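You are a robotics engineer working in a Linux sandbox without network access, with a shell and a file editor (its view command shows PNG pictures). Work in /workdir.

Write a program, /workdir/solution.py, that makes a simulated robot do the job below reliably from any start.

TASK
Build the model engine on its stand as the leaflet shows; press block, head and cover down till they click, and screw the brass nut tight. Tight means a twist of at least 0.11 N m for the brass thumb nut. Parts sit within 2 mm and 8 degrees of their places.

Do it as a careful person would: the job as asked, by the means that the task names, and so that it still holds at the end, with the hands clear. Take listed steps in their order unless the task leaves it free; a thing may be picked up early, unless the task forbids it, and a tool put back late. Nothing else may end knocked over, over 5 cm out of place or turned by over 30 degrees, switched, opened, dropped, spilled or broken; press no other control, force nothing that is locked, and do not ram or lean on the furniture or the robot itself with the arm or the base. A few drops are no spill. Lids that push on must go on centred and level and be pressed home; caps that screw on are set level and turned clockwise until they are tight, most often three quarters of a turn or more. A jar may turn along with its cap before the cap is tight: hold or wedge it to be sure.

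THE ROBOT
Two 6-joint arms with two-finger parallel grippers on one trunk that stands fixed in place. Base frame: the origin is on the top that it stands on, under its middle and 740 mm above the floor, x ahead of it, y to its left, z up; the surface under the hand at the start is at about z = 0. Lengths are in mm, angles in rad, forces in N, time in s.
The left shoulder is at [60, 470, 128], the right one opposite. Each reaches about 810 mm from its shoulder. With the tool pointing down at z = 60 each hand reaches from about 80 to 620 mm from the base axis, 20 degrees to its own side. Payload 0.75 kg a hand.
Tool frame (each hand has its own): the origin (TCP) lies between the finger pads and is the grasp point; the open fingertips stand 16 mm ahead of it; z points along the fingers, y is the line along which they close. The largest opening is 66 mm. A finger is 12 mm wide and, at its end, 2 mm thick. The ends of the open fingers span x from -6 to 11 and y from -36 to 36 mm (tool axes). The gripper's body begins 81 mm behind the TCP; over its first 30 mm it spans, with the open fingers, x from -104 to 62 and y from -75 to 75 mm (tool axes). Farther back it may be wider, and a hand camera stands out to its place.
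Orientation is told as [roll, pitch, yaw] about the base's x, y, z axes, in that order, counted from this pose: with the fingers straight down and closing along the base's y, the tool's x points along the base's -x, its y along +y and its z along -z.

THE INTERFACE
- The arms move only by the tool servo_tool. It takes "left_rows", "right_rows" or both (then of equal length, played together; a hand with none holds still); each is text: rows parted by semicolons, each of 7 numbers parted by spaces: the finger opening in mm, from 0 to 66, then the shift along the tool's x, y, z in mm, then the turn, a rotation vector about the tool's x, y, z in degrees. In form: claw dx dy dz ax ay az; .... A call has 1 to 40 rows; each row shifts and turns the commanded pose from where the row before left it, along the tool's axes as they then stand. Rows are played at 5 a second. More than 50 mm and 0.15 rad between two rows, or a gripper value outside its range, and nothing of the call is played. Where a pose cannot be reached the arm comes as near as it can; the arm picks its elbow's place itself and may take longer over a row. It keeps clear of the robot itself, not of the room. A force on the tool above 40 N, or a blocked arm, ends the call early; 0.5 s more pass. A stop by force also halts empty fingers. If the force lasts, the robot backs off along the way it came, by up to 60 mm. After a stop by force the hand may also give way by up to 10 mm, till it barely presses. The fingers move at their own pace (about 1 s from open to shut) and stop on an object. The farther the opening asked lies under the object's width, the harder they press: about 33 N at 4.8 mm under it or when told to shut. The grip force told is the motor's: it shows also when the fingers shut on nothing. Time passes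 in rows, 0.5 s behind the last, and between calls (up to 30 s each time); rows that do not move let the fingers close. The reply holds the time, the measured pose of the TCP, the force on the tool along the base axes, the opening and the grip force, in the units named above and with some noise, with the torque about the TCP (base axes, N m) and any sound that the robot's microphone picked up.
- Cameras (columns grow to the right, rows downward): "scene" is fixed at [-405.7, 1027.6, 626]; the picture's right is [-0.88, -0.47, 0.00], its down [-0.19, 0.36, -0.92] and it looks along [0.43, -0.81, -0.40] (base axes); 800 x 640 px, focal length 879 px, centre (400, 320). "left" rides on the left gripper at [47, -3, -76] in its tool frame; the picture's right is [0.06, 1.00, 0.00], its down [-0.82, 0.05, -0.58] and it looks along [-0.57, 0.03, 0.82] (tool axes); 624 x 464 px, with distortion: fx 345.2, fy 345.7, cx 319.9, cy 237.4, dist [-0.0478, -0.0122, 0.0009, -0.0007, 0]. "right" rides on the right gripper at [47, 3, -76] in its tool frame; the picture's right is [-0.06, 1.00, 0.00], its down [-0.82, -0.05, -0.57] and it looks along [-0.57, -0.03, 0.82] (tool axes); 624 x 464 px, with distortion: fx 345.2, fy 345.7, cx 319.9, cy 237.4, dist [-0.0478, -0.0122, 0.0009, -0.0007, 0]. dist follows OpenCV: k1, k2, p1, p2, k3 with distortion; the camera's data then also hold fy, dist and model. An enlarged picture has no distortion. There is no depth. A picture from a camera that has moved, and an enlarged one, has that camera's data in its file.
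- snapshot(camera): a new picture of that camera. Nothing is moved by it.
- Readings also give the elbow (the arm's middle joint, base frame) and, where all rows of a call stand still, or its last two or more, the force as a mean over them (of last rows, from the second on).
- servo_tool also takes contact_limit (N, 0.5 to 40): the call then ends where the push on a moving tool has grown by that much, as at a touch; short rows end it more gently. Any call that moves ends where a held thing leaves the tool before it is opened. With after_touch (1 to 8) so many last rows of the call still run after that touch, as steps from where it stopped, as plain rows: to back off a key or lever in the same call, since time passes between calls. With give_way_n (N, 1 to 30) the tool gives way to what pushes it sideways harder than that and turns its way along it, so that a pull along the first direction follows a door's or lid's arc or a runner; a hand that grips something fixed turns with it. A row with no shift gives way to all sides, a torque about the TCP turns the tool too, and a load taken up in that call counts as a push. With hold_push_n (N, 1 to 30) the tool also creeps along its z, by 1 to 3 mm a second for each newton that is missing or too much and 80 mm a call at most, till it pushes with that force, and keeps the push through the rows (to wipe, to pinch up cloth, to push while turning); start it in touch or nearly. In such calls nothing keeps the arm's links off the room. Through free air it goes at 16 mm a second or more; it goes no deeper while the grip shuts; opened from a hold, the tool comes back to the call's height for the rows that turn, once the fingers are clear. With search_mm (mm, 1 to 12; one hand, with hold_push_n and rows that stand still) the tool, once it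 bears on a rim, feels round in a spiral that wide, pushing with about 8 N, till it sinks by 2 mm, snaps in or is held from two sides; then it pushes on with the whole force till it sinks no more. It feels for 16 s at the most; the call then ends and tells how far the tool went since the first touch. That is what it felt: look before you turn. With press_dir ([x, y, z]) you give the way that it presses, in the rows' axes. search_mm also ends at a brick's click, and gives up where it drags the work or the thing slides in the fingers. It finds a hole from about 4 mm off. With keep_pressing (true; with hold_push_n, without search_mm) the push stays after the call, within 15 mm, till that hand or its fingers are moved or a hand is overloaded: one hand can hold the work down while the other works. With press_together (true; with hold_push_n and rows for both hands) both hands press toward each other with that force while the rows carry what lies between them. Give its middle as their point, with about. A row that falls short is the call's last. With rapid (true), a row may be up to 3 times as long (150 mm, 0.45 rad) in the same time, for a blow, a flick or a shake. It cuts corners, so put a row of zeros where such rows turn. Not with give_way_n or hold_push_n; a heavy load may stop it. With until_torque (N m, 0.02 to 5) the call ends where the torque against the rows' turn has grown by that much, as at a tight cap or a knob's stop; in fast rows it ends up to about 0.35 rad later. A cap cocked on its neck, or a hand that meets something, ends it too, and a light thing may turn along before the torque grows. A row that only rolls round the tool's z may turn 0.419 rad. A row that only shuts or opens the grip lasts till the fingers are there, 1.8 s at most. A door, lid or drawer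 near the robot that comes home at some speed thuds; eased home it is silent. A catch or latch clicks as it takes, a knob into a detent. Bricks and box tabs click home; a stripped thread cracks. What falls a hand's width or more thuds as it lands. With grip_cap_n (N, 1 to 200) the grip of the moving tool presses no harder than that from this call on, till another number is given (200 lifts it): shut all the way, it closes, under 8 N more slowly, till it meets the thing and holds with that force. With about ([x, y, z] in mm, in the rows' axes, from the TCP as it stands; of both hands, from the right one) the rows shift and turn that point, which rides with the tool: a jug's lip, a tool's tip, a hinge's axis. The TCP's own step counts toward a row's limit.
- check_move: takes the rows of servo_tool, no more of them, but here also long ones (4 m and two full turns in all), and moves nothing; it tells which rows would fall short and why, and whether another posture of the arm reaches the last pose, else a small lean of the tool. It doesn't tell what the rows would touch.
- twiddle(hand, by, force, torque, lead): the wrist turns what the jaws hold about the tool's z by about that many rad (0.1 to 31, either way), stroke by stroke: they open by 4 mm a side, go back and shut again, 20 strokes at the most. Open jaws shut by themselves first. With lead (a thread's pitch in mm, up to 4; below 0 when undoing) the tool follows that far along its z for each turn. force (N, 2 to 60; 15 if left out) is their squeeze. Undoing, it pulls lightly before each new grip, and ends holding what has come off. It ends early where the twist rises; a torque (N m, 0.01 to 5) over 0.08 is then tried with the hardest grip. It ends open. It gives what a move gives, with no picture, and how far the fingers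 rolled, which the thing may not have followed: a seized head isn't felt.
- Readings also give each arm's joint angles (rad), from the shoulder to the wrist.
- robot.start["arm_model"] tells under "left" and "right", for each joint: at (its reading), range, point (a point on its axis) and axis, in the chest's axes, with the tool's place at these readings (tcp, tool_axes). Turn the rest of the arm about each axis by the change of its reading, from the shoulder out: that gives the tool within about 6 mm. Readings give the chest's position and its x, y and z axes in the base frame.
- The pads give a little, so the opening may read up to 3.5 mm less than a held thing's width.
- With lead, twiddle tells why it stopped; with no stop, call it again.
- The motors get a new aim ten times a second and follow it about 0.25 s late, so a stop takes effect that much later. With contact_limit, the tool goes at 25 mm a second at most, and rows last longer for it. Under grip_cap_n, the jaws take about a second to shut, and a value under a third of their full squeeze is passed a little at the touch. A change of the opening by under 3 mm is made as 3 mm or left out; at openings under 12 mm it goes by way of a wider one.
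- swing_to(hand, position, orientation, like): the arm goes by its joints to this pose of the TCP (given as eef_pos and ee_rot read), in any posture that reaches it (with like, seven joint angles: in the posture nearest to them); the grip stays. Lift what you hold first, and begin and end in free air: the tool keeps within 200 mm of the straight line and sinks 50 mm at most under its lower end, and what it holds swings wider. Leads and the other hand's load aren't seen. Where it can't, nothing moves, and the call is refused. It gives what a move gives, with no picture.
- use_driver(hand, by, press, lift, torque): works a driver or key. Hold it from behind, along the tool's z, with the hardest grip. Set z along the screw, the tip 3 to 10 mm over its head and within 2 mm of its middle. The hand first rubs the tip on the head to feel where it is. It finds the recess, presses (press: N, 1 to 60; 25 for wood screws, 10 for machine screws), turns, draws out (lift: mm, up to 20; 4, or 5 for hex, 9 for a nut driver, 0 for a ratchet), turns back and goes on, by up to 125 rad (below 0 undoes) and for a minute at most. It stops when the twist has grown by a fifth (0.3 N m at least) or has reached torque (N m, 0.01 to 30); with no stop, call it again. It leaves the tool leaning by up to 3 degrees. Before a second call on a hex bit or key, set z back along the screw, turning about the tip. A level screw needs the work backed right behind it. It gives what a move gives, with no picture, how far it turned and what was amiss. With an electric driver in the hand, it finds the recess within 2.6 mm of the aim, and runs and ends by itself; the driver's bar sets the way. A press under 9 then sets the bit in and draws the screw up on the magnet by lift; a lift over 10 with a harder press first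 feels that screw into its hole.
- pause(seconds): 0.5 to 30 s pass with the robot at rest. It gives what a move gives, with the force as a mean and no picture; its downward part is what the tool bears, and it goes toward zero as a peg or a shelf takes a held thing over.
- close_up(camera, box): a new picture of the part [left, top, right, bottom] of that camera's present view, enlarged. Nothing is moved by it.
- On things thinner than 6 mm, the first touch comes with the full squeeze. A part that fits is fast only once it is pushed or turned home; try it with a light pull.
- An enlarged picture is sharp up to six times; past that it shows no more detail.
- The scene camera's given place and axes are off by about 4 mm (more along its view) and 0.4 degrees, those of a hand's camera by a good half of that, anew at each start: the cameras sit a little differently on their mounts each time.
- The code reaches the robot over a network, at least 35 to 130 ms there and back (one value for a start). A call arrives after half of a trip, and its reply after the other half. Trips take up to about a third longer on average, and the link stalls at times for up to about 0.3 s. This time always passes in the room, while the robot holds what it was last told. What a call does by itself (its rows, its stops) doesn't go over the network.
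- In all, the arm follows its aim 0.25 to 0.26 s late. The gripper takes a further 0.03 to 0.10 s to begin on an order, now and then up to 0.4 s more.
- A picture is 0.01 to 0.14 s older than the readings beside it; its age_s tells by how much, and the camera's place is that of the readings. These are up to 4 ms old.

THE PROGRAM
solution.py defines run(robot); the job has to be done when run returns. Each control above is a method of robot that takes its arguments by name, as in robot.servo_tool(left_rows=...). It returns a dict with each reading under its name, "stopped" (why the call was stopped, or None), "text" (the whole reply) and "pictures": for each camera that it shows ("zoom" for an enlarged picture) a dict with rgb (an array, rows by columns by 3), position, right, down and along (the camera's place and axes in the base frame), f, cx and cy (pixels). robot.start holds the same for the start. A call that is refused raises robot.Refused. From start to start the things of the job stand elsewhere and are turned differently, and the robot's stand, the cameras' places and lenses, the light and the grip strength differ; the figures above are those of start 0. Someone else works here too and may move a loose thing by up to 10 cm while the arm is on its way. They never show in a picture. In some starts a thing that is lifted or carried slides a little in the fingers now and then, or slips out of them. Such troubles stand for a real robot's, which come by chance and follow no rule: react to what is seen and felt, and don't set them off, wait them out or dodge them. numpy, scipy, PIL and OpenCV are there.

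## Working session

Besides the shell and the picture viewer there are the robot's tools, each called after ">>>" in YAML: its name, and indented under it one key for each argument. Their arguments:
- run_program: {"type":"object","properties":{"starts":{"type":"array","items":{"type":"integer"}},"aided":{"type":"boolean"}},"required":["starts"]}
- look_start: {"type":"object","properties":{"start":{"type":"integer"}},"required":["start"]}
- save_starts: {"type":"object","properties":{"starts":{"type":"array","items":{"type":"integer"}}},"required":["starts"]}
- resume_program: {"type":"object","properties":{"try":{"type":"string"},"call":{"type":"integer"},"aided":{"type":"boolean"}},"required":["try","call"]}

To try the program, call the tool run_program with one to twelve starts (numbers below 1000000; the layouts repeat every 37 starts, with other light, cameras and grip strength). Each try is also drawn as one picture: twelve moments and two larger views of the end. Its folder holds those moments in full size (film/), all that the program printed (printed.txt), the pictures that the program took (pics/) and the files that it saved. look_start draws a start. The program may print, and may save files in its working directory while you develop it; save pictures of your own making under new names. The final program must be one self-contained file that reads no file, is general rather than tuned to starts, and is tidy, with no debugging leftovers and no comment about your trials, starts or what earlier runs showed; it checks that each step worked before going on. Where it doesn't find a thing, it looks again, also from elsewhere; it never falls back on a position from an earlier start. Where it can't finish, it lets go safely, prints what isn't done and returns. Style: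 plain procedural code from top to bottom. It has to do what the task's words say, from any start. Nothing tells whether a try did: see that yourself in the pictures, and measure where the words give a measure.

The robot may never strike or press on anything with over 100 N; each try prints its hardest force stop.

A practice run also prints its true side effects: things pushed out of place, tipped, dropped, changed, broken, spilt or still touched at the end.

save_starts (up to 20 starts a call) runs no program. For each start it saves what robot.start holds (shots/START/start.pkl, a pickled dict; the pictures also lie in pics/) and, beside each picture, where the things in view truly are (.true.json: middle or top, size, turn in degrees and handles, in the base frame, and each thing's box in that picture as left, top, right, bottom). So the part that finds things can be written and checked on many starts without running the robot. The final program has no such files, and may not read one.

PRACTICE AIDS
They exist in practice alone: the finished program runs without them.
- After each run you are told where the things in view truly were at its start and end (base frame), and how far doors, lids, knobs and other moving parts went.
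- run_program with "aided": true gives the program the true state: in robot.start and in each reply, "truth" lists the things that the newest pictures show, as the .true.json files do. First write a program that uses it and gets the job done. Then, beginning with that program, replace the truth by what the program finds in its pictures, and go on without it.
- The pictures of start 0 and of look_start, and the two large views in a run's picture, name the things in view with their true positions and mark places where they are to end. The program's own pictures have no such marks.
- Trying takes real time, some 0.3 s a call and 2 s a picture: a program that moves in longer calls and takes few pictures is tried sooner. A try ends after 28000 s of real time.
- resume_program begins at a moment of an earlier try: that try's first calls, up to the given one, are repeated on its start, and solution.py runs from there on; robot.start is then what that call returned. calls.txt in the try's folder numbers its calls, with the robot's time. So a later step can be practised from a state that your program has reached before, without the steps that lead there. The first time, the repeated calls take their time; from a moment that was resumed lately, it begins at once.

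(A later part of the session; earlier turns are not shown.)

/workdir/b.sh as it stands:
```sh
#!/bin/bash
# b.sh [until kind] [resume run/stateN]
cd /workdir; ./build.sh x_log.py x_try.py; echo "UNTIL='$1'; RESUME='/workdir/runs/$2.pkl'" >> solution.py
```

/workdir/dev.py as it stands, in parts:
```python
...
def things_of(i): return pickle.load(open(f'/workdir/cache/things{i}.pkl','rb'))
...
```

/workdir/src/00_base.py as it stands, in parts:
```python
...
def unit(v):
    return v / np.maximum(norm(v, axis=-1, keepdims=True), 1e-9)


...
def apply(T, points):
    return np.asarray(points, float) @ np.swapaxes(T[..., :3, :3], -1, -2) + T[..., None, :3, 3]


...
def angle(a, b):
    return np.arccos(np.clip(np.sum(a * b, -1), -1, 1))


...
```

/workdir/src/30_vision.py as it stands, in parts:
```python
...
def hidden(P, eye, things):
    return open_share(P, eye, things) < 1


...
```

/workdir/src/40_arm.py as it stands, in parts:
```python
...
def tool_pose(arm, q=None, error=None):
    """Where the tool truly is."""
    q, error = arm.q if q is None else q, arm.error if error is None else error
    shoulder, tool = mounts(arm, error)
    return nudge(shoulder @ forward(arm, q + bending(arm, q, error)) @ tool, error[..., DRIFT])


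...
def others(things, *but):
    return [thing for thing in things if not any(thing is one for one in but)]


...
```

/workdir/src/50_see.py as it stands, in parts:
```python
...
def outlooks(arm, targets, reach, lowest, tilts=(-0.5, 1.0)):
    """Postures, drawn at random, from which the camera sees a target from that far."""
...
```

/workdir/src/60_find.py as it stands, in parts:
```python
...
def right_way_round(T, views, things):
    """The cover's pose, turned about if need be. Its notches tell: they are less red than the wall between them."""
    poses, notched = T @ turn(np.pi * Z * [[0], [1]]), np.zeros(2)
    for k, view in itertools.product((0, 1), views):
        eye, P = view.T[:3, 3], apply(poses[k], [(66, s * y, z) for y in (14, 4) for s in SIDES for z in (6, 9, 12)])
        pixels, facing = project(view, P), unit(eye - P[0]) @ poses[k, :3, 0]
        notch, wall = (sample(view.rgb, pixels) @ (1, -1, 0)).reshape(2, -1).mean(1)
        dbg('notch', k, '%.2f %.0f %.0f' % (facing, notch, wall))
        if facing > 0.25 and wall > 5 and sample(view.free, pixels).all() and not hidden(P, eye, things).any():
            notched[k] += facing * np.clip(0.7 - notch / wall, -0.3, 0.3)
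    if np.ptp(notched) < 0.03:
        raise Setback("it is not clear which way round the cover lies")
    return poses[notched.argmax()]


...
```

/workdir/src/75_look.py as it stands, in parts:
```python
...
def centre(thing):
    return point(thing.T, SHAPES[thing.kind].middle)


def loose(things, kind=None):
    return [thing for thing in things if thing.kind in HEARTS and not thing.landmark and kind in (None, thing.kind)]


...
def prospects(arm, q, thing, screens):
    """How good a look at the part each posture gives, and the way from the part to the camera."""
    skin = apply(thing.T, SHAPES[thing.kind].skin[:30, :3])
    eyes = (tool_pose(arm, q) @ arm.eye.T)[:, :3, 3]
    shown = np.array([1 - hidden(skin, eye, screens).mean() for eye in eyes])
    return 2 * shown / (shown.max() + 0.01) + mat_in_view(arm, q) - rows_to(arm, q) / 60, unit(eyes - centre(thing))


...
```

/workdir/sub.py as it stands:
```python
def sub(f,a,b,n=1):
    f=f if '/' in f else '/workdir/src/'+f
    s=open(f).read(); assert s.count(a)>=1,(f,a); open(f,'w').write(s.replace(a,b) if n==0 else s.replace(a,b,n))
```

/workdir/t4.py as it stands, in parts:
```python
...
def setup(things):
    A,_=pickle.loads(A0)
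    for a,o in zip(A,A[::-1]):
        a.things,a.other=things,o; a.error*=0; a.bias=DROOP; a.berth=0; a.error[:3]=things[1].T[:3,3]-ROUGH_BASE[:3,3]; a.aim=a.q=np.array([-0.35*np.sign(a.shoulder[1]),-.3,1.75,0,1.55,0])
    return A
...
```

```bash
cd /workdir && cat src/90_job.py src/40_arm.py
```

```text
# ---------------------------------------------------------------------------------------------------------------------
# The job
# ---------------------------------------------------------------------------------------------------------------------

def inspect(arms, thing):
    """Looks how the part sits, and tells how far over its seat it is: None if it is not in line with it at all."""
    arm = min(arms, key=lambda one: norm(tool_pose(one)[:3, 3] - centre(thing)))
    views = look_round(arm, thing)
    goal, middle = on_engine(arm.things, thing.seat), SHAPES[thing.kind].middle
    feet = apply(goal, FITS[thing.kind].feet)
    tilt = np.cross(feet[-1] - feet[0], Z) / (norm(feet[-1] - feet[0]) ** 2 + 1)
    heights = {pair for h in range(0, FITS[thing.kind].entry + 1, 5) for pair in [(h, h), (0, h), (h, 0)][:2 * len(feet) - 1]}
    guesses = [nudge(goal, np.r_[Z * (a + b) / 2, tilt * (b - a)]) for a, b in heights]
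    found = refit(thing, guesses, middle, spread((0.8, 0.8, 2), 1 / SHAPES[thing.kind].radius), views, arm.things)
    thing.T = found.T
    miss = centre(thing) - point(goal, middle)
    dbg('inspect', miss, 'tilt %.3f' % angle(found.T[:3, 2], goal[:3, 2]))
    if found.share > 0.35 and norm(miss[:2]) < 1.8 and angle(found.T[:3, 2], goal[:3, 2]) < 0.14:
        return miss[2]
    return None


def drive_home(arms, thing):
    """Checks a part that has been put on the engine, and presses it home as need be. The nut need only sit on its thread."""
    height = inspect(arms, thing)
    if height is None:
        home = False
    elif thing.kind in BOXES:
        home = height < 5.5 and (press(arms, thing) or height < 0.6)
    else:
        if height > 1.4 and thing.kind in TOPS:
            press(arms, thing)
            height = inspect(arms, thing)
        home = height is not None and height <= (8 if thing.kind == "nut" else 1.4)
    if not home:
        thing.seat = None
        raise Setback(f"the {thing.kind} is not home")
    thing.T, thing.landmark = on_engine(arms[0].things, thing.seat), True


def bring(arms, kind, seat):
    """Puts the handiest part of this kind on the seat, or does what brings that one move nearer."""
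    things = arms[0].things
    goal = on_engine(things, seat)
    if not loose(things, kind):
        search(arms)
    choice = [one for one in loose(things, kind) if centre(one)[2] > 65] or loose(things, kind)
    if not choice:
        raise Setback(f"no loose {kind} is to be seen")
    thing = choice[0] if len(choice) == 1 else min(choice, key=lambda one: plan(arms, one, goal).cost)
    examine(arms, thing)
    if any(one.astray for one in things):
        return
    if kind == "block" and abs(thing.T[2, 1]) > 0.8:
        return set_aside(hook_block(arms, thing))
    way = plan(arms, thing, goal)
    if way.cost > 12:
        way = plan(arms, thing, goal, clear_places(thing, things, FITS[kind].rests, 12))
    dbg('PLAN', kind, '%.1f' % way.cost, way.arm.hand, way.width, way.take[:3, 2], way.rest is None or way.rest[:3, 2:].T.ravel())
    if way.cost > 80:
        raise Setback(f"the fingers cannot get at the {kind}")
    pick(thing, way)
    if way.rest is not None:
        return put(way.arm, way.rest, 4)
    put(way.arm, shift(0, 0, FITS[kind].drop) @ goal, FITS[kind].entry - FITS[kind].drop)
    thing.seat = seat


def clear_hands(arms):
    for arm in arms:
        if arm.held:
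            set_aside(arm)
        elif arm.claw < 66:
            let_go(arm)


def fit_part(arms, kind, seat):
    """Does what is next for one step of the leaflet, and tells whether that step is done."""
    things = arms[0].things
    for stray in [thing for thing in things if thing.astray]:
        things[:] = others(things, stray)
        search(arms, centre(stray))
    for thing in things:
        if thing.kind == kind and np.array_equal(thing.seat, seat):
            if not thing.landmark:
                drive_home(arms, thing)
            return True
    bring(arms, kind, seat)
    return False


def tighten(arms):
    """Screws the nut on, and tells whether it is tight and all the way down."""
    nut = next(part for part in engine(arms[0].things) if part.kind == "nut")
    tight = screw(arms, nut)
    clear_hands(arms)
    return tight and (inspect(arms, nut) or 0) < 2


def withdraw(arms):
    for arm in arms:
        park(arm)
    return True


def persist(tries, work, arms, *details):
    """Goes at a piece of work with empty hands till it tells that it is done, so many times at most."""
    for _ in range(tries):
        try:
            clear_hands(arms)
            if work(arms, *details):
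                return True
        except (Setback, arms[0].robot.Refused) as setback:
            dbg('SETBACK', setback)
    return False


def assemble(arms):
    """Works through the leaflet, and gives the parts that are still to be fitted."""
    for done, step in enumerate(STEPS):
        if not persist(14, fit_part, arms, *step):
            return [kind for kind, _ in STEPS[done:]]
    return []


def run(robot):
    arms = set_up(robot)
    if not persist(4, get_bearings, arms):
        print("Nothing is built: the mat with the kit is not to be seen.")
        return
    missing, tight = assemble(arms), False
    if not missing:
        tight = persist(4, tighten, arms)
        for part in engine(arms[0].things):
            part.landmark = part.kind != "boot"  # The boots sit loosely, so they are checked once more.
        missing = assemble(arms)
    persist(3, withdraw, arms)
    if missing:
        print("Not fitted:", ", ".join(missing))
    if not tight:
        print("The nut is not tight.")
# ---------------------------------------------------------------------------------------------------------------------
# The arms: where the motors say the tool is, where it truly is, and what it may touch
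# ---------------------------------------------------------------------------------------------------------------------

JOINTS = [0, 1, 3, 4, 5, 6]
FRICTION = np.array([1.5, 12, 2.5, 1.2, 1.2, 2.5]) / 1000  # How far each joint trails its aim.
DROOP = np.array([0, -8, 0, 0, 0, 0]) / 1000  # How far each aim has to lead at rest.
STIFFNESS = np.array([45, 265, 227, 15, 37, 10]) * 1000  # N mm for each rad.
PAD, TIP = np.array([2.5, 0, 10]), np.array([2.5, 0, 15.3])
ROUGH_BASE = pose(rot(Z * np.pi / 2), (0, -290, TABLE))

# What parts the true pose from the told one: the shoulder's pose, the tool's offset, the joints' zeros and their sag,
# and a small drift that holds only near the present posture.
SHOULDER, TOOL, ZEROS, SAG, DRIFT = slice(0, 6), slice(6, 12), slice(12, 16), slice(16, 20), slice(20, 26)
ERROR_DOUBT = np.diag(np.repeat([50, 70, 4, 0.01, 0.07, 4, 0.05, 0.025, 0.01, 0.6, 0.0025],
                                [1, 1, 1, 2, 1, 3, 3, 4, 4, 3, 3]) ** 2)


def read_pose(reply, hand):
    return pose(Rotation.from_euler("xyz", reply[hand + "_ee_rot"]).as_matrix() @ DOWN, reply[hand + "_eef_pos"])


def make_arm(robot, hand, things):
    model = robot.start["arm_model"][hand]
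    _, shoulder, _, elbow, _, wrist, _ = np.array(model["point"], float)
    upper = elbow - shoulder
    low, high = np.array(model["range"])[JOINTS].T
    arm = Record(robot=robot, hand=hand, things=things, held=None, claw=66.0, berth=0.0, gain=np.ones(3),
                 shoulder=shoulder + robot.start["chest position"], upper=norm(upper), fore=norm(wrist - elbow),
                 tool=norm(model["tcp"] - wrist), crook=np.arctan2(upper @ np.cross(model["axis"][1], Z), upper[2]) - model["at"][1],
                 low=np.maximum(low + 0.08, [-2.3, -0.4, 0.45, -2.3, 0.25, -9]),
                 high=np.minimum(high - 0.08, [2.3, 9, 2.8, 2.3, 9, 9]),
                 bias=DROOP, error=np.zeros(len(ERROR_DOUBT)), doubt=ERROR_DOUBT.copy())
    take_readings(arm, robot.start)
    arm.aim = arm.last_seen = arm.q
    return arm


def take_readings(arm, reply):
    arm.reply, arm.width = reply, reply[arm.hand + "_width"]
    arm.q = backward(arm, shift(*-arm.shoulder) @ read_pose(reply, arm.hand))


def elbow_pose(arm, q):
    upper = rot(Z * q[..., :1]) @ rot(Y * (q[..., 1:2] + arm.crook))
    return pose(upper @ rot(Y * (q[..., 2:3] - arm.crook)), upper[..., 2] * arm.upper)


def forward(arm, q):
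    """The told pose of the tool at these joint angles, counted from the shoulder."""
    wrist = rot(Z * q[..., 3:4]) @ rot(Y * q[..., 4:5]) @ rot(Z * q[..., 5:6])
    return elbow_pose(arm, q) @ pose(wrist, Z * arm.fore + wrist[..., 2] * arm.tool)


def backward(arm, T):
    wrist = T[..., :3, 3] - T[..., :3, 2] * arm.tool
    x, y, z = np.moveaxis(wrist, -1, 0)
    bend = np.arccos(np.clip((x * x + y * y + z * z - arm.upper ** 2 - arm.fore ** 2) / (2 * arm.upper * arm.fore), -1, 1))
    lean = np.arctan2(np.hypot(x, y), z) - np.arctan2(arm.fore * np.sin(bend), arm.upper + arm.fore * np.cos(bend))
    q = np.stack([np.arctan2(y, x), lean - arm.crook, bend + arm.crook], -1)
    W = inv(elbow_pose(arm, q)) @ T
    return np.concatenate([q, np.stack([np.arctan2(W[..., 1, 2], W[..., 0, 2]), angle(W[..., :3, 2], Z),
                                        np.arctan2(W[..., 2, 1], -W[..., 2, 0])], -1)], -1)


def bending(arm, q, error):
    """How far the joints stand from their readings; the sag grows with the tool's lever about each."""
    levers = forward(arm, q[..., None, :] + 1e-3 * np.eye(6)[1:5])[..., 2, 3] - forward(arm, q)[..., 2, 3, None]
    return (error[..., ZEROS] + error[..., SAG] * levers / 0.3) @ np.eye(6)[1:5]


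def mounts(arm, error):
    return nudge(ROUGH_BASE @ shift(*arm.shoulder), error[..., SHOULDER]), nudge(np.eye(4), error[..., TOOL])


def tool_pose(arm, q=None, error=None):
    """Where the tool truly is."""
    q, error = arm.q if q is None else q, arm.error if error is None else error
    shoulder, tool = mounts(arm, error)
    return nudge(shoulder @ forward(arm, q + bending(arm, q, error)) @ tool, error[..., DRIFT])


def posture(arm, T):
    """The joint readings at which the tool truly has this pose."""
    shoulder, tool = mounts(arm, arm.error)
    q = backward(arm, inv(shoulder) @ nudge(T, -arm.error[DRIFT]) @ inv(tool))
    return q - bending(arm, q - bending(arm, q, arm.error), arm.error)


def leeway(arm, q):
    """How far the joints are from their limits and the hand from the arm's foot; negative where it is out of reach."""
    aloof = norm(apply(forward(arm, q), [(0, 0, -60), (-52, 0, -107)]) + 97 * Z, axis=-1) - (188, 165)
    return np.minimum(np.minimum(q - arm.low, arm.high - q).min(-1), (aloof.min(-1) - arm.berth) / 100)


def hand_balls(width):
    """The gripper as rows of centre and radius."""
    balls = [(0, y, -88, 26) for y in range(-57, 58, 19)] + [(0, 0, z, 42) for z in (-125, -160, -200)]
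    balls += [(53, 0, -85, 17), (30, 0, -92, 24), (-48, 0, -108, 30), (-90, -14, -118, 26), (-90, 14, -118, 26)]
    for back in 1.2, 3.5, 6, 9, 13, 18, 24, 31, 40, 50, 62, 76:
        low, _, _, high = finger_corners(width, back)
        radius = (high[1] - low[1]) / 2
        balls += [(x, s * (low[1] + radius), low[2], 1.1 * radius)
                  for s in SIDES for x in np.linspace(low[0] + 0.8 * radius, high[0] - 0.8 * radius, 3)]
    return np.array(balls, float)


def gaps(centres, radii, things, far=30.0):
    """For each thing and each set of balls, the least gap between them."""
    result = np.full((len(things), len(centres)), far)
    for row, thing in zip(result, things):
        form, local = SHAPES[thing.kind], apply(inv(thing.T), centres)
        sets, balls = np.nonzero((abs(local - form.middle) - form.half).max(-1) < radii + far)
        if len(sets):
            np.minimum.at(row, sets, distance(form.solids, local[sets, balls]) - radii[balls])
    return result


def others(things, *but):
    return [thing for thing in things if not any(thing is one for one in but)]


def body(arm):
    """The arm as things that may hide or hinder."""
    tool = tool_pose(arm)
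    fingers = [tool @ shift(2.5, 0, 0) @ turn(Z * half) @ shift(-2.5, arm.width / 2, 0) for half in (0, np.pi)]
    return [*[Record(kind="finger", T=T) for T in fingers], Record(kind="palm", T=tool),
            Record(kind="forearm", T=mounts(arm, arm.error)[0] @ elbow_pose(arm, arm.q))]


def hand_gaps(arm, postures, width, things, far=30.0):
    balls = hand_balls(width)
    forearm = apply(mounts(arm, arm.error)[0] @ elbow_pose(arm, postures), Z * [[120], [180], [240]])
    centres = np.concatenate([apply(tool_pose(arm, postures), balls[:, :3]), forearm], 1)
    return gaps(centres, np.r_[balls[:, 3], 45, 45, 45], things, far)


def clearance(arm, postures):
    """The room round the hand, as it is open and with what it holds, at each posture."""
    things = others(arm.things, arm.held) + body(arm.other)
    room = hand_gaps(arm, postures, max(arm.width, arm.claw), things).min(0)
    if arm.held:
        skin = apply(tool_pose(arm, postures) @ arm.hold, SHAPES[arm.held.kind].skin[:400, :3])
        room = np.minimum(room, gaps(skin, np.full(skin.shape[1], 2.0), things).min(0))
    return room


# ---------------------------------------------------------------------------------------------------------------------
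# Moving
# ---------------------------------------------------------------------------------------------------------------------

class Setback(Exception):
    """A step did not go as meant."""


def strides(poses):
    """The rows needed between each pose and the next."""
    motions = offset(poses[:-1], poses[1:])
    return np.maximum(norm(motions[..., :3], axis=-1) / 42, norm(motions[..., 3:], axis=-1) / 0.13)


def paced(arm, corners, pace, ease=1):
    """Postures along straight lines between the corners, pace rows apart, slower at the ends if eased."""
    dense = np.vstack([np.linspace(a, b, 13) for a, b in zip(corners, corners[1:])])
    along = np.r_[0, np.cumsum(strides(forward(arm, dense)) + 1e-9)]
    count = int(along[-1] / pace) + ease
    speeds = np.minimum(np.minimum(np.arange(1, count + 1), np.arange(count, 0, -1)), ease)
    stops = np.r_[0, np.cumsum(speeds)] * along[-1] / speeds.sum()
    return np.stack([np.interp(stops, along, joint) for joint in dense.T], 1)


def fall_short(arm):
    """The arm has shied from the robot's own body: gives that a wider berth, and commands the pose that it is in."""
    place, turns, joints = (arm.reply[arm.hand + name] for name in ("_eef_pos", "_ee_rot", "_joint angles"))
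    arm.aim, arm.bias, arm.berth = arm.q, DROOP, arm.berth + 6 * (leeway(arm, arm.q) < 0.25)
    take_readings(arm, arm.robot.swing_to(hand=arm.hand, position=place, orientation=turns, like=joints))
    raise Setback(f"the {arm.hand} arm does not reach there")


def play(arm, aims, **options):
    """Sends the commanded pose through these postures. Tells whether it got through without a stop."""
    poses = forward(arm, np.array(aims))
    steps = offset(np.eye(4), inv(poses[:-1]) @ poses[1:]) * np.repeat([1, 180 / np.pi], 3)
    rows = [" ".join(f"{number:.4f}" for number in (arm.claw, *step)) for step in steps]
    for first in range(0, len(rows), 40):
        take_readings(arm, arm.robot.servo_tool(**{arm.hand + "_rows": "; ".join(rows[first:first + 40])}, **options))
        arm.aim = aims[:first + 41][-1]
        if "out of reach" in arm.reply["text"]:
            fall_short(arm)
        if arm.reply["stopped"]:
            for one in arm, arm.other:  # A stop puts the aims of both arms where they are.
                take_readings(one, arm.reply)
                one.aim, one.bias = one.q, DROOP
            break
    thing = arm.held
    if thing:
        thing.T = tool_pose(arm) @ arm.hold
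        if arm.width < arm.span - 5 or "left the tool" in (arm.reply["stopped"] or ""):
            arm.held, thing.astray = None, True
            raise Setback(f"the {thing.kind} has slipped from the fingers")
    return not arm.reply["stopped"]


def follow(arm, corners, pace=1.0, free=True, **options):
    """Takes the joints through the corners. Each aim leads by the friction, and by a bias that is learnt in free air."""
    aims, at = [arm.aim], arm.q
    for q in corners:
        moves = abs(q - at) > 0.0005
        aims += [np.where(moves, end + arm.bias + FRICTION * np.sign(q - at), aims[-1]) for end in (at, q)]
        at = np.where(moves, q, at)
    asked = at != arm.q
    through = play(arm, paced(arm, aims, pace, 3 if pace > 0.25 else 2), **options)
    if free and not through:
        raise Setback(f"the {arm.hand} arm was stopped: {arm.reply['stopped']}")
    if free:
        arm.bias = arm.bias + (0.5 if pace < 0.3 else 0.3) * asked * np.clip(at - arm.q, -0.03, 0.03)
    return through


def slide(arm, goal, pace=0.4, **options):
    """Moves the tool in a straight line, as far as the arm reaches."""
    here = tool_pose(arm)
    count = 1 + int(5 * strides(np.array([here, goal]))[0])
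    corners = posture(arm, nudge(here, np.linspace(0, offset(here, goal), count + 1)[1:]))
    able = np.minimum.accumulate(leeway(arm, corners)) >= min(-0.07, leeway(arm, arm.q))
    return follow(arm, [arm.q, *corners[able]], pace, **options)


def travel(arm, goal, beside=False):
    """Goes to a posture by the quickest clear way. The other arm makes room, unless this one is to work beside it."""
    if not beside and (tool_pose(arm, goal)[0, 3] - tool_pose(arm.other)[0, 3]) * np.sign(arm.shoulder[1]) > -380:
        park(arm.other)
    shares = np.sort(DICE.uniform(-0.4, 1.4, (200, 2, 1)).clip(0, 1), 1)
    lifts = DICE.uniform(0, 1, (200, 2, 3)) @ [[0, -0.7, 0, 0, 0.3, 0], [0, 0, -0.6, 0, 0.3, 0], [0, -0.3, 0.3, 0, 0, 0]]
    lifts[::3] = DICE.normal((0, -0.5, 0.5, 0, 0, 0), (0.3, 0.2, 0.3, 0.4, 0.4, 0.6), (67, 1, 6))
    vias = arm.q + (goal - arm.q) * shares + lifts * np.linspace(0, 1.1, 200)[:, None, None]
    ways = np.array([[arm.q, *pair, goal] for pair in vias.clip(arm.low, arm.high)])
    ends = np.minimum(clearance(arm, np.array([arm.q, goal])) - 2, 20)
    best = (-7, None)
    for way in ways[np.argsort(strides(forward(arm, ways.swapaxes(0, 1))).sum(0))]:
        path = paced(arm, way, 0.4)
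        gone = 2.5 * np.arange(len(path))
        spare = (clearance(arm, path) - np.minimum(np.minimum(ends[0] + gone, ends[1] + gone[::-1]), 24)).min()
        spare = min(spare, 100 * (leeway(arm, path).min() - min(leeway(arm, arm.q), 0)) + 1)
        best = max(best, (spare, way), key=lambda pair: pair[0])
        if spare >= 0:
            break
    if best[1] is None:
        raise Setback(f"there is no clear way for the {arm.hand} arm")
    follow(arm, best[1][1:], 0.8 if arm.held else 1.0)


def park(arm):
    """Takes the arm out of the other's way."""
    goal = np.array([-0.35 * np.sign(arm.shoulder[1]), -0.3, 1.75, 0, 1.55, arm.q[5]])
    if abs(goal - arm.q).max() > 0.1:
        travel(arm, goal, beside=True)


def trim(arm, goal, spots):
    """How far the spots (tool frame) are from where the goal puts them, and the posture that brings them there.

    The shoulder sticks worst, so it stays still if a slight lean of the tool will do instead.
    """
    spots = np.vstack([spots, np.mean(spots, 0) + 25 * np.eye(3), np.mean(spots, 0) - 25 * np.eye(3)])
    weights = np.array([1, 1, 0.35]) / np.sqrt(len(spots))
    misses = (apply(tool_pose(arm, arm.q + 1e-4 * np.eye(7, 6, -1)), spots) - apply(goal, spots)) * weights
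    miss, J = misses[0].ravel(), (misses[1:] - misses[0]).reshape(6, -1).T / 1e-4
    change = -np.linalg.pinv(J * [1, 0, 1, 1, 1, 1]) @ miss
    if norm(miss + J @ change) > 0.22:
        change = -np.linalg.pinv(J) @ miss
    return norm(miss), arm.q + change


def settle(arm, goal, spots, within=0.45):
    loads = [0]
    for count in range(10):
        miss, q = trim(arm, goal, spots)
        dbg('  miss %.2f' % miss)
        if miss < within * 1.08 ** count:
            break
        if miss > 15 or leeway(arm, q) < -0.07:
            raise Setback(f"the {arm.hand} arm does not reach that far")
        follow(arm, [q], 0.2)
        loads.append(arm.reply[arm.hand + "_ft_force"][2])
        if min(loads[-2:]) > 14:
            raise Setback(f"something is under the {arm.hand} hand")


def sweeps(arm, spot):
    """How a spot (tool frame) moves with each joint."""
    return np.diff(point(tool_pose(arm, arm.q + 1e-4 * np.tri(7, 6, -1)), spot), axis=0) / 1e-4


def push(arm, rest, force):
    """Aims beyond the resting aim, so that the fingertips press straight down with this force."""
    return play(arm, paced(arm, [arm.aim, rest - force * sweeps(arm, TIP)[:, 2] / STIFFNESS], 0.1))


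def set_claw(arm, width, **options):
    arm.claw = float(np.clip(width, 0, 66))
    for _ in range(4):
        before = arm.width
        play(arm, [arm.aim] * 3, **options)
        if min(abs(arm.width - before), abs(arm.width - arm.claw)) < 0.5:
            break
```

```bash
cd /workdir && cat src/30_vision.py src/50_see.py; cat build.sh x_log.py x_try.py
```

```text
# ---------------------------------------------------------------------------------------------------------------------
# Pictures, and fitting poses to their edges
# ---------------------------------------------------------------------------------------------------------------------

def make_view(picture):
    axes = Rotation.from_matrix(np.array([picture["right"], picture["down"], picture["along"]]).T).as_matrix()
    rgb = np.asarray(picture["rgb"], np.float32)
    return Record(T=pose(axes, picture["position"]), rgb=rgb, free=np.ones(rgb.shape[:2], np.float32),
                  mat=0 * rgb[..., 0], screens=[], focal=np.array([picture["f"], picture.get("fy", picture["f"])]),
                  centre=np.array([picture["cx"], picture["cy"]]) - 0.5, lens=np.array(picture.get("dist", np.zeros(5))))


def project(view, P):
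    Q = (P - view.T[:3, 3]) @ view.T[:3, :3]
    depth = np.maximum(Q[..., 2], 1e-3)
    x, y = Q[..., 0] / depth, Q[..., 1] / depth
    if view.lens.any():
        k1, k2, p1, p2 = view.lens[:4]
        x, y = np.clip(x, -9, 9), np.clip(y, -9, 9)
        r2 = np.minimum(x * x + y * y, 2.2)
        gain = 1 + k1 * r2 + k2 * r2 * r2 + 2 * p1 * y + 2 * p2 * x
        x, y = x * gain + p2 * r2, y * gain + p1 * r2
    return np.stack([x, y], -1) * view.focal + view.centre


def sight(view, pixels):
    """The directions in which these pixels look."""
    flat = (np.reshape(pixels, (-1, 1, 2)) - view.centre) / view.focal
    flat = cv2.undistortPoints(flat, np.eye(3), view.lens)[:, 0]
    return unit(np.c_[flat, np.ones(len(flat))]) @ view.T[:3, :3].T


def sample(image, pixels):
    grid = np.clip(pixels, -9, 9999).reshape(len(pixels), -1, 2).astype(np.float32) if pixels.size else None
    values = cv2.remap(image, grid, None, cv2.INTER_LINEAR) if pixels.size else np.zeros(0)
    return values.reshape(pixels.shape[:-1] + image.shape[2:])


def open_share(P, eye, things, grow=-0.2):
    """The share of the way from the eye to each point that the things leave open."""
    way, share = unit(eye - P), np.ones(len(P))
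    for thing in things:
        form, back = SHAPES[thing.kind], inv(thing.T)
        ahead = point(thing.T, form.middle) - eye
        near = ahead @ ahead - (way @ ahead) ** 2 < (form.radius + grow) ** 2
        if near.any():
            entries = pierce(form.solids, apply(back, [eye]), apply(back, P[near]), grow)
            share[near] = np.minimum(share[near], entries.min(0))
    return share


def hidden(P, eye, things):
    return open_share(P, eye, things) < 1


def marks_in(view, shown, others=()):
    """The marks of the shown things that this view can see: rows of point, direction and look."""
    eye, rows = view.T[:3, 3], []
    for thing in shown:
        form, T = SHAPES[thing.kind], thing.T
        marks = np.vstack([form.marks, contours(form.solids, point(inv(T), eye))])
        rows.append(np.c_[apply(T, marks[:, :3]), marks[:, 3:6] @ T[:3, :3].T, marks[:, 6]])
    marks = np.vstack(rows)
    pixels = project(view, marks[:, :3])
    marks = marks[(sample(view.free, pixels) > 0.99) & ((marks[:, 6] != LIGHT_LINE) | (sample(view.mat, pixels) > 0.9))]
    marks = marks[abs(np.sum(unit(eye - marks[:, :3]) * marks[:, 3:6], 1)) < 0.96]
    return marks[~hidden(marks[:, :3], eye, [*shown, *others, *view.screens])]


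def edges_near(view, marks, pivot, doubt):
    """For each mark: its travel across itself for a motion, and the places and strengths of the edges beside it."""
    P, look = marks[:, :3], marks[:, 6:]
    at = project(view, P)
    slopes = np.stack([project(view, P + 0.05 * axis) - at for axis in np.eye(3)], 1) / 0.05
    along = unit(np.einsum("ni,nij->nj", marks[:, 3:6], slopes))
    across = along[:, ::-1] * [1, -1]
    scale = np.maximum(1, 0.17 * view.focal[0] / norm(P - view.T[:3, 3], axis=1))[:, None]
    rate = np.einsum("nij,nj->ni", slopes, across) / scale
    J = np.c_[rate, np.cross(P - pivot, rate)]
    reach = np.clip(2.5 * np.percentile(np.sqrt(np.sum(J @ doubt * J, 1)), 80), 3, 45)
    steps = np.arange(-int(reach) - 3, int(reach) + 3.1, 0.5)
    path = at[:, None] + (across * scale)[:, None] * steps[:, None]
    sideways = along * scale * np.where(look == LIGHT_LINE, 1.8, 0.9)
    colours = sum(sample(view.rgb, path + k * sideways[:, None]) for k in range(-2, 3)) / 5
    slope = norm(gaussian_filter1d(colours, 1.4, axis=1, order=1), axis=-1) / 2.2
    bend = gaussian_filter1d(colours.mean(-1), 2.4, axis=1, order=2, truncate=6) * 4
    strength = np.where(look == EDGE, slope, np.where(look == DARK_LINE, bend / 2, -1.5 * bend * sample(view.mat, path)))
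    clear = gaussian_filter1d(sample(view.free, path), 1.5, axis=1) > 0.95
    before, here, after = strength[:, 3:-5], strength[:, 4:-4], strength[:, 5:-3]
    peaks = np.where((here > before) & (here >= after) & (here > 0.3) & clear[:, 4:-4], here, 0)
    places = steps[4:-4] + np.clip(0.25 * (after - before) / np.maximum(2 * here - before - after, 1e-6), -1, 1)
    best = np.argsort(-peaks, axis=1)[:, :3 + int(reach / 6)]
    peaks = np.take_along_axis(peaks, best, 1)
    return J, np.take_along_axis(places, best, 1), peaks ** 2 / (1 + peaks ** 2)


def best_motion(J, places, strengths, so_far, doubt, starts):
    """The motion that lays most marks on edges, with its covariance and each mark's support."""
    stiffness = np.linalg.inv(doubt)
    tries = np.random.default_rng(len(J)).normal(size=(starts, 6)) @ np.linalg.cholesky(doubt).T
    tries[0] = 0
    widest = np.clip(0.3 * np.sqrt(np.sum(J @ doubt * J, 1)).mean(), 1.2, 6) if starts > 1 else 1.2
    products = (J[:, :, None] * J[:, None]).reshape(-1, 36)
    for width in np.geomspace(widest, 0.6, 8):
        misses = places - (tries @ J.T)[..., None]
        pulls = strengths * np.exp(-0.5 * np.minimum((misses / width) ** 2, 60))
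        nearest = pulls.argmax(-1)[..., None]
        support, miss = (np.take_along_axis(a, nearest, -1)[..., 0] for a in (pulls, misses))
        strain = (tries + so_far) @ stiffness
        keep = np.argsort(np.sum(strain * (tries + so_far), 1) * 0.3 - support.sum(1))[:(len(tries) + 1) // 2]
        weights = support[keep] / (0.6 * width + 0.15) ** 2
        firmness = (weights @ products).reshape(-1, 6, 6) + stiffness
        tries = tries[keep] + np.linalg.solve(firmness, ((weights * miss[keep]) @ J - strain[keep])[..., None])[..., 0]
    return tries[0], np.linalg.inv(firmness[0]), support[keep[0]]


def fit(observe, T, doubt, sense=1, starts=96):
    """Fits a pose to edges. observe(T) lists pairs of view and marks; sense is -1 where the camera is what moves."""
    result = Record(T=T, doubt=doubt, support=0.0, share=0.0)
    for window, count in [(doubt, starts), (doubt / 6, starts // 8 + 1)] * (starts > 0) + [(doubt * 0, 1)]:
        now = result.T
        found = [edges_near(view, marks, now[:3, 3], window) for view, marks in observe(now) if len(marks)]
        if not found:
            break
        most = max(places.shape[1] for _, places, _ in found)
        J = np.vstack([sense * rates for rates, _, _ in found])
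        places, strengths = (np.vstack([np.pad(f[k], ((0, 0), (0, most - f[k].shape[1]))) for f in found])
                             for k in (1, 2))
        motion, left, support = best_motion(J, places, strengths, offset(T, now), doubt, count)
        result = Record(T=nudge(now, motion), doubt=left, support=support.sum(), share=support.mean())
    return result


def fit_thing(kind, T, views, doubt, others=(), starts=96):
    return fit(lambda at: [(view, marks_in(view, [Record(kind=kind, T=at)], others)) for view in views],
               T, doubt, starts=starts)


# ---------------------------------------------------------------------------------------------------------------------
# Looking: colours, and finding the hand's true pose from the mat
# ---------------------------------------------------------------------------------------------------------------------

MAT_COLOUR = np.array([66, 96, 78])
FINGER_EDGES = [((6.53, -0.47, 14.77), (-1.59, -0.43, 14.31)), ((8.5, 2.22, 14.94), (19.32, 17.37, -24.1)),
                ((-1.39, -0.25, 12.69), (-17.6, 3.78, -37.67))]


def mount_camera(arm):
    """Finds how the camera sits on the hand, from the open fingers in its picture."""
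    view = arm.eye = make_view(arm.robot.snapshot(camera=arm.hand)["pictures"][arm.hand])
    told = inv(read_pose(arm.reply, arm.hand)) @ view.T
    marks = np.vstack([line(*(np.array(ends) + Y * 33) * (1, s, 1), step=2)[0][1] for ends in FINGER_EDGES for s in SIDES])
    fits = [fit(lambda T: [(moved(view, T), marks)], told @ shift(*guess), spread(1.4, 0.003), -1)
            for guess in itertools.product((-3, 0, 3), (-3, 0, 3), (-4, 0, 4))]
    view.T = max(fits, key=lambda found: found.support - norm(offset(told, found.T)) ** 2 / 40).T


def moved(record, T):
    return Record(**{**vars(record), "T": T})


def mask_fingers(view, width):
    """Clears view.free where the fingers show. The view is posed in the tool's frame."""
    free = np.ones(view.rgb.shape[:2], np.uint8)
    for s in SIDES:
        corners = np.vstack([finger_corners(width, back) for back in range(0, 81, 10)]) * (1, s, 1)
        outline = cv2.convexHull(project(view, corners).astype(np.int32))
        cv2.fillConvexPoly(free, outline, 0)
        cv2.polylines(free, [outline], True, 0, int(view.focal[0] / 60))
    view.free = free.astype(np.float32)
    return view


def hues(rgb):
    """Each pixel's log ratios of red and of blue to green, and its brightness."""
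    logs = np.log(rgb + 2)
    return logs[..., 0] - logs[..., 1], logs[..., 2] - logs[..., 1], rgb.max(-1)


def colour_view(view):
    """Tells each pixel's paint, and where the bare mat shows."""
    red, blue, light = hues(cv2.GaussianBlur(view.rgb, (0, 0), 0.7))
    pale = (abs(red - 0.025) < 0.115) & (abs(blue + 0.03) < 0.13)
    rules = [(PLAIN, view.free < 1),
             (BLUE, (blue > 0.12) & (red < -0.1) & (light > 25)),
             (RED, (red > 0.8) & (blue > -0.3) & (light > 25)),
             (DARK, (light < 25) | (pale & (light < 65))),
             (GREY, pale),
             (GREEN, (abs(red + 0.37) < 0.16) & (abs(blue + 0.2) < 0.14)),
             (WOOD, (abs(red - 0.17) < 0.09) & (abs(blue + 0.34) < 0.14) & (light > 80)),
             (ORANGE, (red > 0.45) & (blue < -0.3)),
             (YELLOW, (blue < -1.2 - 4 * np.maximum(red - 0.2, 0))),
             (BRASS, (blue < -0.56) & (red > -0.05)),
             (BROWN, (red > 0.14) & (light > 35))]
    view.paints = np.select([where for _, where in rules], [paint for paint, _ in rules], PLAIN).astype(np.uint8)
    view.depth = np.full(view.free.shape, 1500, np.float32)
    brush = np.ones((3 + 2 * int(view.focal[0] / 300),) * 2)
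    view.mat = cv2.erode(cv2.morphologyEx(np.float32(view.paints == GREEN), cv2.MORPH_CLOSE, brush), np.ones((3, 3)))


def picture(arm, target=None, radius=None):
    """A view from the hand's camera, enlarged round the target if one is given, with the colours evened out."""
    T = tool_pose(arm) @ arm.eye.T
    if target is None:
        view = make_view(arm.robot.snapshot(camera=arm.hand)["pictures"][arm.hand])
    else:
        size = np.array(arm.eye.rgb.shape[1::-1])
        half = size * np.clip(radius * arm.eye.focal[0] / norm(target - T[:3, 3]) / size[1], 0.1, 0.48)
        middle = np.clip(project(moved(arm.eye, T), target), half, size - half)
        corners = [int(number) for number in (*middle - half, *middle + half)]
        view = make_view(arm.robot.close_up(camera=arm.hand, box=corners)["pictures"]["zoom"])
    view = moved(mask_fingers(moved(view, arm.eye.T), arm.width), T)
    view.screens = body(arm.other)
    red, blue, light = hues(view.rgb)
    green = (abs(red + 0.38) < 0.16) & (abs(blue + 0.22) < 0.2) & (light > 40) & (view.free > 0)
    if target is None and green.mean() > 0.05:
        arm.gain = MAT_COLOUR / np.median(view.rgb[green], axis=0)
    view.rgb = view.rgb * np.float32(arm.gain)
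    colour_view(view)
    return view


def outline_fit(view, doubt):
    """A first, rough pose of the camera, at which the green pixels lie on the mat and the wooden ones off it."""
    green, wood = (cv2.morphologyEx((view.paints == paint) * view.free, cv2.MORPH_OPEN, np.ones((3, 3)))
                   for paint in (GREEN, WOOD))
    if green.mean() < 0.02:
        return view.T, doubt
    cv2.fillConvexPoly(wood, cv2.convexHull(cv2.findNonZero(green)), 0)
    pixels = DICE.permutation(cv2.findNonZero(green + wood)[:, 0])[:15000]
    sides = (green - wood)[pixels[:, 1], pixels[:, 0]]
    rays, root = sight(view, pixels) @ view.T[:3, :3], np.linalg.cholesky(doubt)

    def outside(motion):
        T = nudge(view.T, root @ motion)
        ways = rays @ T[:3, :3].T
        return (abs(T[:2, 3] + ways[:, :2] * T[2, 3] / np.maximum(-ways[:, 2:], 0.05)) - MAT).max(1)

    motion = np.zeros(6)
    for scale in 30, 4:
        motion = least_squares(lambda m: np.r_[np.arctan(np.maximum(sides * outside(m) + 1, 0) / scale), 2 * m], motion,
                               ftol=1e-4, max_nfev=40).x
    rim = abs(outside(motion)) < 5
    J = np.array([outside(motion + 1e-5 * way) - outside(motion) for way in np.eye(6)])[:, rim] / 1e-5
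    return nudge(view.T, root @ motion), root @ inv(np.eye(6) + J @ J.T / max(rim.sum(), 1) / 0.7 ** 2) @ root.T


def locate(arm, *views):
    """Finds the tool's true pose from the mat and the engine in the views, and learns the arm's errors from it."""
    kept = np.ones(len(arm.error))
    kept[DRIFT] = 0.96 * np.exp(-norm(arm.q - arm.last_seen) / 1.5)
    arm.error, arm.last_seen = arm.error * kept, arm.q
    arm.doubt = arm.doubt * np.outer(kept, kept) + ERROR_DOUBT * (1 - kept ** 2)
    here = tool_pose(arm)
    H = offset(here, tool_pose(arm, error=arm.error + 1e-5 * np.eye(len(kept)))).T / 1e-5
    doubt = H @ arm.doubt @ H.T
    fixed = [thing for thing in arm.things if thing.landmark]
    loose = others(arm.things, *fixed)

    def observe(T):
        return [(moved(view, T), marks_in(moved(view, T), fixed, loose)) for view in views]

    T = here @ arm.eye.T
    lever = np.eye(6)
    lever[:3, 3:] = np.cross(T[:3, 3] - here[:3, 3], np.eye(3))
    H, doubt = lever @ H, lever @ doubt @ lever.T
    lost = np.trace(doubt[3:, 3:]) > 0.012 ** 2
    start, window = outline_fit(moved(views[0], T), doubt) if lost else (T, doubt)
    for widening, starts in (1, 160 if lost else 24), (6, 200):
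        found = fit(observe, start, widening * window, -1, starts)
        surprise = offset(T, found.T)
        good = found.support > 30 and found.share > 0.47 and surprise @ inv(doubt) @ surprise < 60
        if good:
            break
    if good and lost:
        cells = [shift(*MAT / (16, 7.5) * cell, 0) @ found.T for cell in itertools.product((-1, 0, 1), repeat=2)]
        second, found = sorted((fit(observe, cell, doubt / 100, -1, 0) for cell in cells), key=lambda one: one.support)[-2:]
        good = found.support > second.support + 12
    dbg('locate', arm.hand, good, '%.2f %d' % (found.share, found.support), lost, offset(here, found.T @ inv(arm.eye.T)) * MR, '%.1f' % np.sqrt(surprise @ inv(doubt) @ surprise), widening)
    if good:
        gain = arm.doubt @ H.T @ inv(doubt)
        for _ in range(4):
            arm.error = arm.error + gain @ offset(tool_pose(arm) @ arm.eye.T, found.T)
        arm.doubt = arm.doubt - gain @ (doubt - found.doubt) @ gain.T + ERROR_DOUBT * (surprise[3:] @ surprise[3:])
    for view in views:
        view.T = tool_pose(arm) @ arm.eye.T
    if arm.held:
        arm.held.T = tool_pose(arm) @ arm.hold
    return good


def leaning(heading, tilt):
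    """The tool's orientation, fingers down but for the tilt and closing level."""
    return rot(np.multiply.outer(heading, Z)) @ rot(np.multiply.outer(tilt, Y)) @ DOWN


def outlooks(arm, targets, reach, lowest, tilts=(-0.5, 1.0)):
    """Postures, drawn at random, from which the camera sees a target from that far."""
    R = leaning(DICE.uniform(-np.pi, np.pi, len(targets)), DICE.uniform(*tilts, len(targets)))
    T = pose(R, targets - R @ arm.eye.T[:3, 3] - R @ [-0.33, 0, 0.94] * reach)
    q = posture(arm, T)
    q = q[(leeway(arm, q) > 0.05) & (T[:, 2, 3] > lowest)]
    return q[clearance(arm, q) > 25]


def rows_to(arm, q):
    return np.maximum(strides(forward(arm, np.stack([arm.q + 0 * q, q])))[0], abs(q - arm.q).max(-1) / 0.13)


def survey(arms, spots, count, reach):
    """Takes so many views, each from where it adds most to what the others show of the spots."""
    views, seen = [], []
    for arm in np.repeat(arms, count // len(arms)):
        q = outlooks(arm, spots[DICE.integers(len(spots), size=1500)], reach, 0.7 * reach)[:400]
        if not len(q):
            continue
        eyes = tool_pose(arm, q) @ arm.eye.T
        rays = spots - eyes[:, None, :3, 3]
        blank = moved(mask_fingers(arm.eye, arm.claw), np.eye(4))
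        worth = sample(blank.free, project(blank, apply(inv(eyes), spots))) * np.minimum(reach / norm(rays, axis=-1), 1) ** 2
        for shown, ways in seen:
            worth *= 1 - shown * (0.6 + 0.4 * np.exp(-(angle(unit(rays), ways) / 0.3) ** 2))
        travel(arm, q[np.argmax(worth.sum(1) / (40 + rows_to(arm, q)))])
        view = picture(arm)
        if locate(arm, view):
            views.append(view)
            rays = spots - view.T[:3, 3]
            shown = sample(view.free, project(view, spots)) * ~hidden(spots, view.T[:3, 3], arm.things)
            seen.append((shown * np.minimum(1.1 * reach / norm(rays, axis=1), 1) ** 2, unit(rays)))
    return views


#!/bin/bash
# build.sh [extra files]: solution.py = src + extras
cd /workdir; cat src/*.py "$@" > solution.py; python -c "import ast;ast.parse(open('solution.py').read())"
import pickle, time
np.set_printoptions(precision=2,suppress=True,linewidth=200,legacy='1.25')
MR=np.repeat([1,1000],3); LOG=Record(n=0,t=0,file=None,robot=None)
def dbg(*a):
    if LOG.file is None: LOG.file=open('dbg.txt','w')
    print('[%d %.0f]'%(LOG.n,LOG.t),*a,file=LOG.file,flush=True)
class Logged:
    def __init__(s,robot): s.r=robot; s.start=robot.start; s.Refused=robot.Refused; s.f=open('log.pkl','wb'); s.truth=[]; s.note('start',{},robot.start); LOG.robot=s
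    def note(s,name,k,r):
        r=dict(r); LOG.t=r.get('t',LOG.t); s.truth=r.get('truth',s.truth)
        if r.get('pictures'): r['pictures']={c:{**p,'rgb':cv2.imencode('.png',p['rgb'],[cv2.IMWRITE_PNG_COMPRESSION,1])[1]} for c,p in r['pictures'].items()}
        pickle.dump((name,k,r),s.f); s.f.flush()
    def __getattr__(s,name):
        def f(**k):
            r=getattr(s.r,name)(**k); LOG.n+=1; s.note(name,k,r); return r
        return f
def show(tag,views,thing):
    for k,v in enumerate(views):
        im=np.clip(v.rgb,0,255).astype(np.uint8)[:,:,::-1].copy()
        m=marks_in(v,[thing])
        for a in project(v,m[:,:3]): cv2.circle(im,tuple((a*16).astype(int).tolist()),20,(255,0,255),-1,cv2.LINE_AA,4)
        cv2.putText(im,'%d %s %s'%(LOG.n,tag,thing.kind),(3,24),0,.9,(0,255,255),2)
        cv2.imwrite('s%04d_%d_%s_%s.jpg'%(LOG.n,k,tag,thing.kind),im)
import zlib
def pack_view(v): return Record(**{**vars(v),'rgb':cv2.imencode('.jpg',np.clip(v.rgb,0,255).astype(np.uint8),[cv2.IMWRITE_JPEG_QUALITY,97,cv2.IMWRITE_JPEG_SAMPLING_FACTOR,cv2.IMWRITE_JPEG_SAMPLING_FACTOR_444])[1]})
def dump_case(tag,**k):
    k['views']=[pack_view(v) for v in k['views']]; k['truth']=LOG.robot.truth
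    open('c%04d_%s.pkl'%(LOG.n,tag),'wb').write(zlib.compress(pickle.dumps(k),1))
import os
_run,_persist,_set_up=run,persist,set_up
def save_state(arms):
    pickle.dump(([Record(**{k:v for k,v in vars(a).items() if k not in('robot','other','things')}) for a in arms],arms[0].things),open('state%d.pkl'%LOG.n,'wb'))
def persist(tries,work,arms,*d):
    if d and any(t.kind==d[0] and np.allclose(t.seat,d[1]) for t in engine(arms[0].things)): return True
    kind=d[0] if d else work.__name__
    if kind=='get_bearings' and LOG.n>10: return True
    for a in arms: a.eye.rgb=a.eye.rgb.astype(np.uint8)
    dbg('=== STEP',kind); save_state(arms)
    if kind==UNTIL: return False
    return _persist(min(tries,TRIES),work,arms,*d)
TRIES=99
def EXP(*a): pass
_find,_refit,_take_stock,_track_engine=find,refit,take_stock,track_engine
def find(kind,views,things,seeds):
    if len(views)<4: dump_case('find_'+kind,kind=kind,views=views,things=things,seeds=seeds)
    return _find(kind,views,things,seeds)
def refit(thing,guesses,pivot,doubt,views,things):
    import inspect as I
    dump_case(I.stack()[1].function+'_'+thing.kind,thing=thing,guesses=guesses,pivot=pivot,doubt=doubt,views=views,things=things)
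    return _refit(thing,guesses,pivot,doubt,views,things)
def take_stock(things,views,low,high):
    dump_case('stock',things=things,views=views,low=low,high=high); return _take_stock(things,views,low,high)
def track_engine(things,views):
    dump_case('engine',things=things,views=views); return _track_engine(things,views)
def set_up(robot):
    if not robot.start['t']: return _set_up(robot)
    A,things=pickle.load(open(RESUME,'rb')); LOG.n=int(RESUME.split('state')[1][:-4])
    for a,o in zip(A,A[::-1]): a.robot,a.other,a.things,a.berth=robot,o,things,getattr(a,"berth",0)
    return A
def run(robot):
    robot.start.setdefault('t',1)
    try: _run(Logged(robot))
    except Exception:
        import traceback; dbg('CRASH',traceback.format_exc()); print('CRASH')
    import resource; dbg('END cpu %.0f mem %d'%(time.process_time(),resource.getrusage(0).ru_maxrss/1024))
UNTIL=RESUME=None
```

```bash
cd /workdir && cat t4.py | head -70; cat sub.py; ls
```

```text
exec(open('mock.py').read().split("if __name__")[0])
def setup(things):
    A,_=pickle.loads(A0)
    for a,o in zip(A,A[::-1]):
        a.things,a.other=things,o; a.error*=0; a.bias=DROOP; a.berth=0; a.error[:3]=things[1].T[:3,3]-ROUGH_BASE[:3,3]; a.aim=a.q=np.array([-0.35*np.sign(a.shoulder[1]),-.3,1.75,0,1.55,0])
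    return A
if __name__=='__main__':
  things=things_of(5); A=setup(things); c=loose(things,'cleaner')[0]; print(c.T, [mounts(a,a.error)[0][:3,3] for a in A])
  for sp in 6,3.5: print(efforts(A,'cleaner',c.T,sp,others(things,c))[0])
  print(efforts(A,'cleaner',on_engine(things,STEPS[-2][1]),2,others(things,c))[0])
  sheet([top_map(things_of(i),str(i)) for i in (5,11)],2)
def sub(f,a,b,n=1):
    f=f if '/' in f else '/workdir/src/'+f
    s=open(f).read(); assert s.count(a)>=1,(f,a); open(f,'w').write(s.replace(a,b) if n==0 else s.replace(a,b,n))
an1.py
an2.py
an3.py
an4.py
an5.py
an6.py
an7.py
b.sh
bt.py
build.sh
cache
ct.py
ct2.py
ct3.py
dev.py
dims.py
e1.py
ev.py
ev.sh
exp1.py
exp2.py
exp3.py
exp4.py
fingers.py
jl.py
lg.sh
loc007.pkl
mk.sh
mkcache.py
mkthings.py
mock.py
models.tpl
mont.py
nt.py
old
orth.py
pics
plot.py
pt.py
rp.py
runs
shots
solution.py
src
start0
sub.py
survey.py
survey2.py
sv.py
t1.py
t2.py
t3.py
t4.py
tri.py
v
views009.pkl
x_crank.txt
x_crank2.txt
x_exp.py
x_log.py
x_nut.py
x_probe.py
x_survey.py
x_try.py
```

```bash
cd /workdir && cat > t5.py <<'EOF'
exec(open('t4.py').read().split("if __name__=='__main__':\n  things")[0])
for n in range(37):
    things=things_of(n); A=setup(things); c=loose(things,'cover')[0]
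    arm=A[int(centre(c)[0]>0)]; out=[]
    for rep in range(4):
        q=outlooks(arm,np.tile(centre(c),(600,1)),190+SHAPES['cover'].radius,90)[:60]
        worth,ways=prospects(arm,q,c,others(things,c))
        worth+=3*np.minimum(abs(ways@c.T[:3,0]),0.65)
        k=np.argmax(worth+np.minimum(angle(ways,Z),0.7))
        eye=(tool_pose(arm,q[k])@arm.eye.T)[:3,3]
        f=[]
        for s in (-1,1):
            P=apply(c.T,[(66*s,t*y,z) for y in (14,4) for t in SIDES for z in (6,9,12)])
            f.append((unit(eye-P[0])@c.T[:3,0]*s)*(not hidden(P,eye,others(things,c)).any()))
        out.append(max(f))
    print(n,len(q),np.round(out,2),flush=True)
EOF
timeout 550 python t5.py
```

```text
0 60 [0.28 0.37 0.37 0.37]
1 60 [0.37 0.53 0.3  0.48]
2 60 [0.46 0.49 0.44 0.41]
3 60 [0.45 0.4  0.4  0.49]
4 60 [0.53 0.47 0.47 0.43]
5 60 [0.46 0.44 0.46 0.5 ]
6 60 [0.49 0.37 0.45 0.52]
7 60 [0.37 0.45 0.3  0.5 ]
8 60 [0.48 0.31 0.39 0.48]
9 60 [0.39 0.46 0.46 0.49]
10 60 [0.43 0.47 0.53 0.4 ]
11 60 [0.46 0.32 0.44 0.48]
12 60 [0.42 0.46 0.46 0.43]Traceback (most recent call last):
  File "/workdir/t5.py", line 3, in <module>
    things=things_of(n); A=setup(things); c=loose(things,'cover')[0]
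  File "<string>", line 83, in things_of
FileNotFoundError: [Errno 2] No such file or directory: '/workdir/cache/things13.pkl'
```

```bash
cd /workdir && ls cache | tr '\n' ' '; sed -i 's/for n in range(37):/for n in [n for n in range(13,37) if os.path.exists(f"cache\/things{n}.pkl")]:/; 1i import os' t5.py && timeout 550 python t5.py
```

```text
0.pkl 1.pkl 10.pkl 11.pkl 12.pkl 14.pkl 17.pkl 2.pkl 28.pkl 3.pkl 30.pkl 34.pkl 4.pkl 5.pkl 6.pkl 7.pkl 8.pkl 9.pkl things0.pkl things1.pkl things10.pkl things11.pkl things12.pkl things14.pkl things17.pkl things2.pkl things28.pkl things3.pkl things30.pkl things34.pkl things4.pkl things5.pkl things6.pkl things7.pkl things8.pkl things9.pkl 14 60 [0.5  0.37 0.45 0.33]
17 60 [0.36 0.51 0.41 0.46]
28 60 [0.47 0.48 0.42 0.41]
30 60 [0.43 0.4  0.4  0.44]
34 60 [0.57 0.41 0.46 0.39]
```

```bash
cd /workdir && cp -r src old/src_c9 && python - <<'EOF'
exec(open('sub.py').read())
sub('60_find.py','if facing > 0.25 and','if facing > 0.2 and')
EOF
./b.sh && tail -3 solution.py; pgrep -af mem | head; free -m
```

```text
    import resource; dbg('END cpu %.0f mem %d'%(time.process_time(),resource.getrusage(0).ru_maxrss/1024))
UNTIL=RESUME=None
UNTIL=''; RESUME='/workdir/runs/.pkl'
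               total        used        free      shared  buff/cache   available
Mem:            3984         360        3624          13         247        3623
Swap:              0           0           0
```

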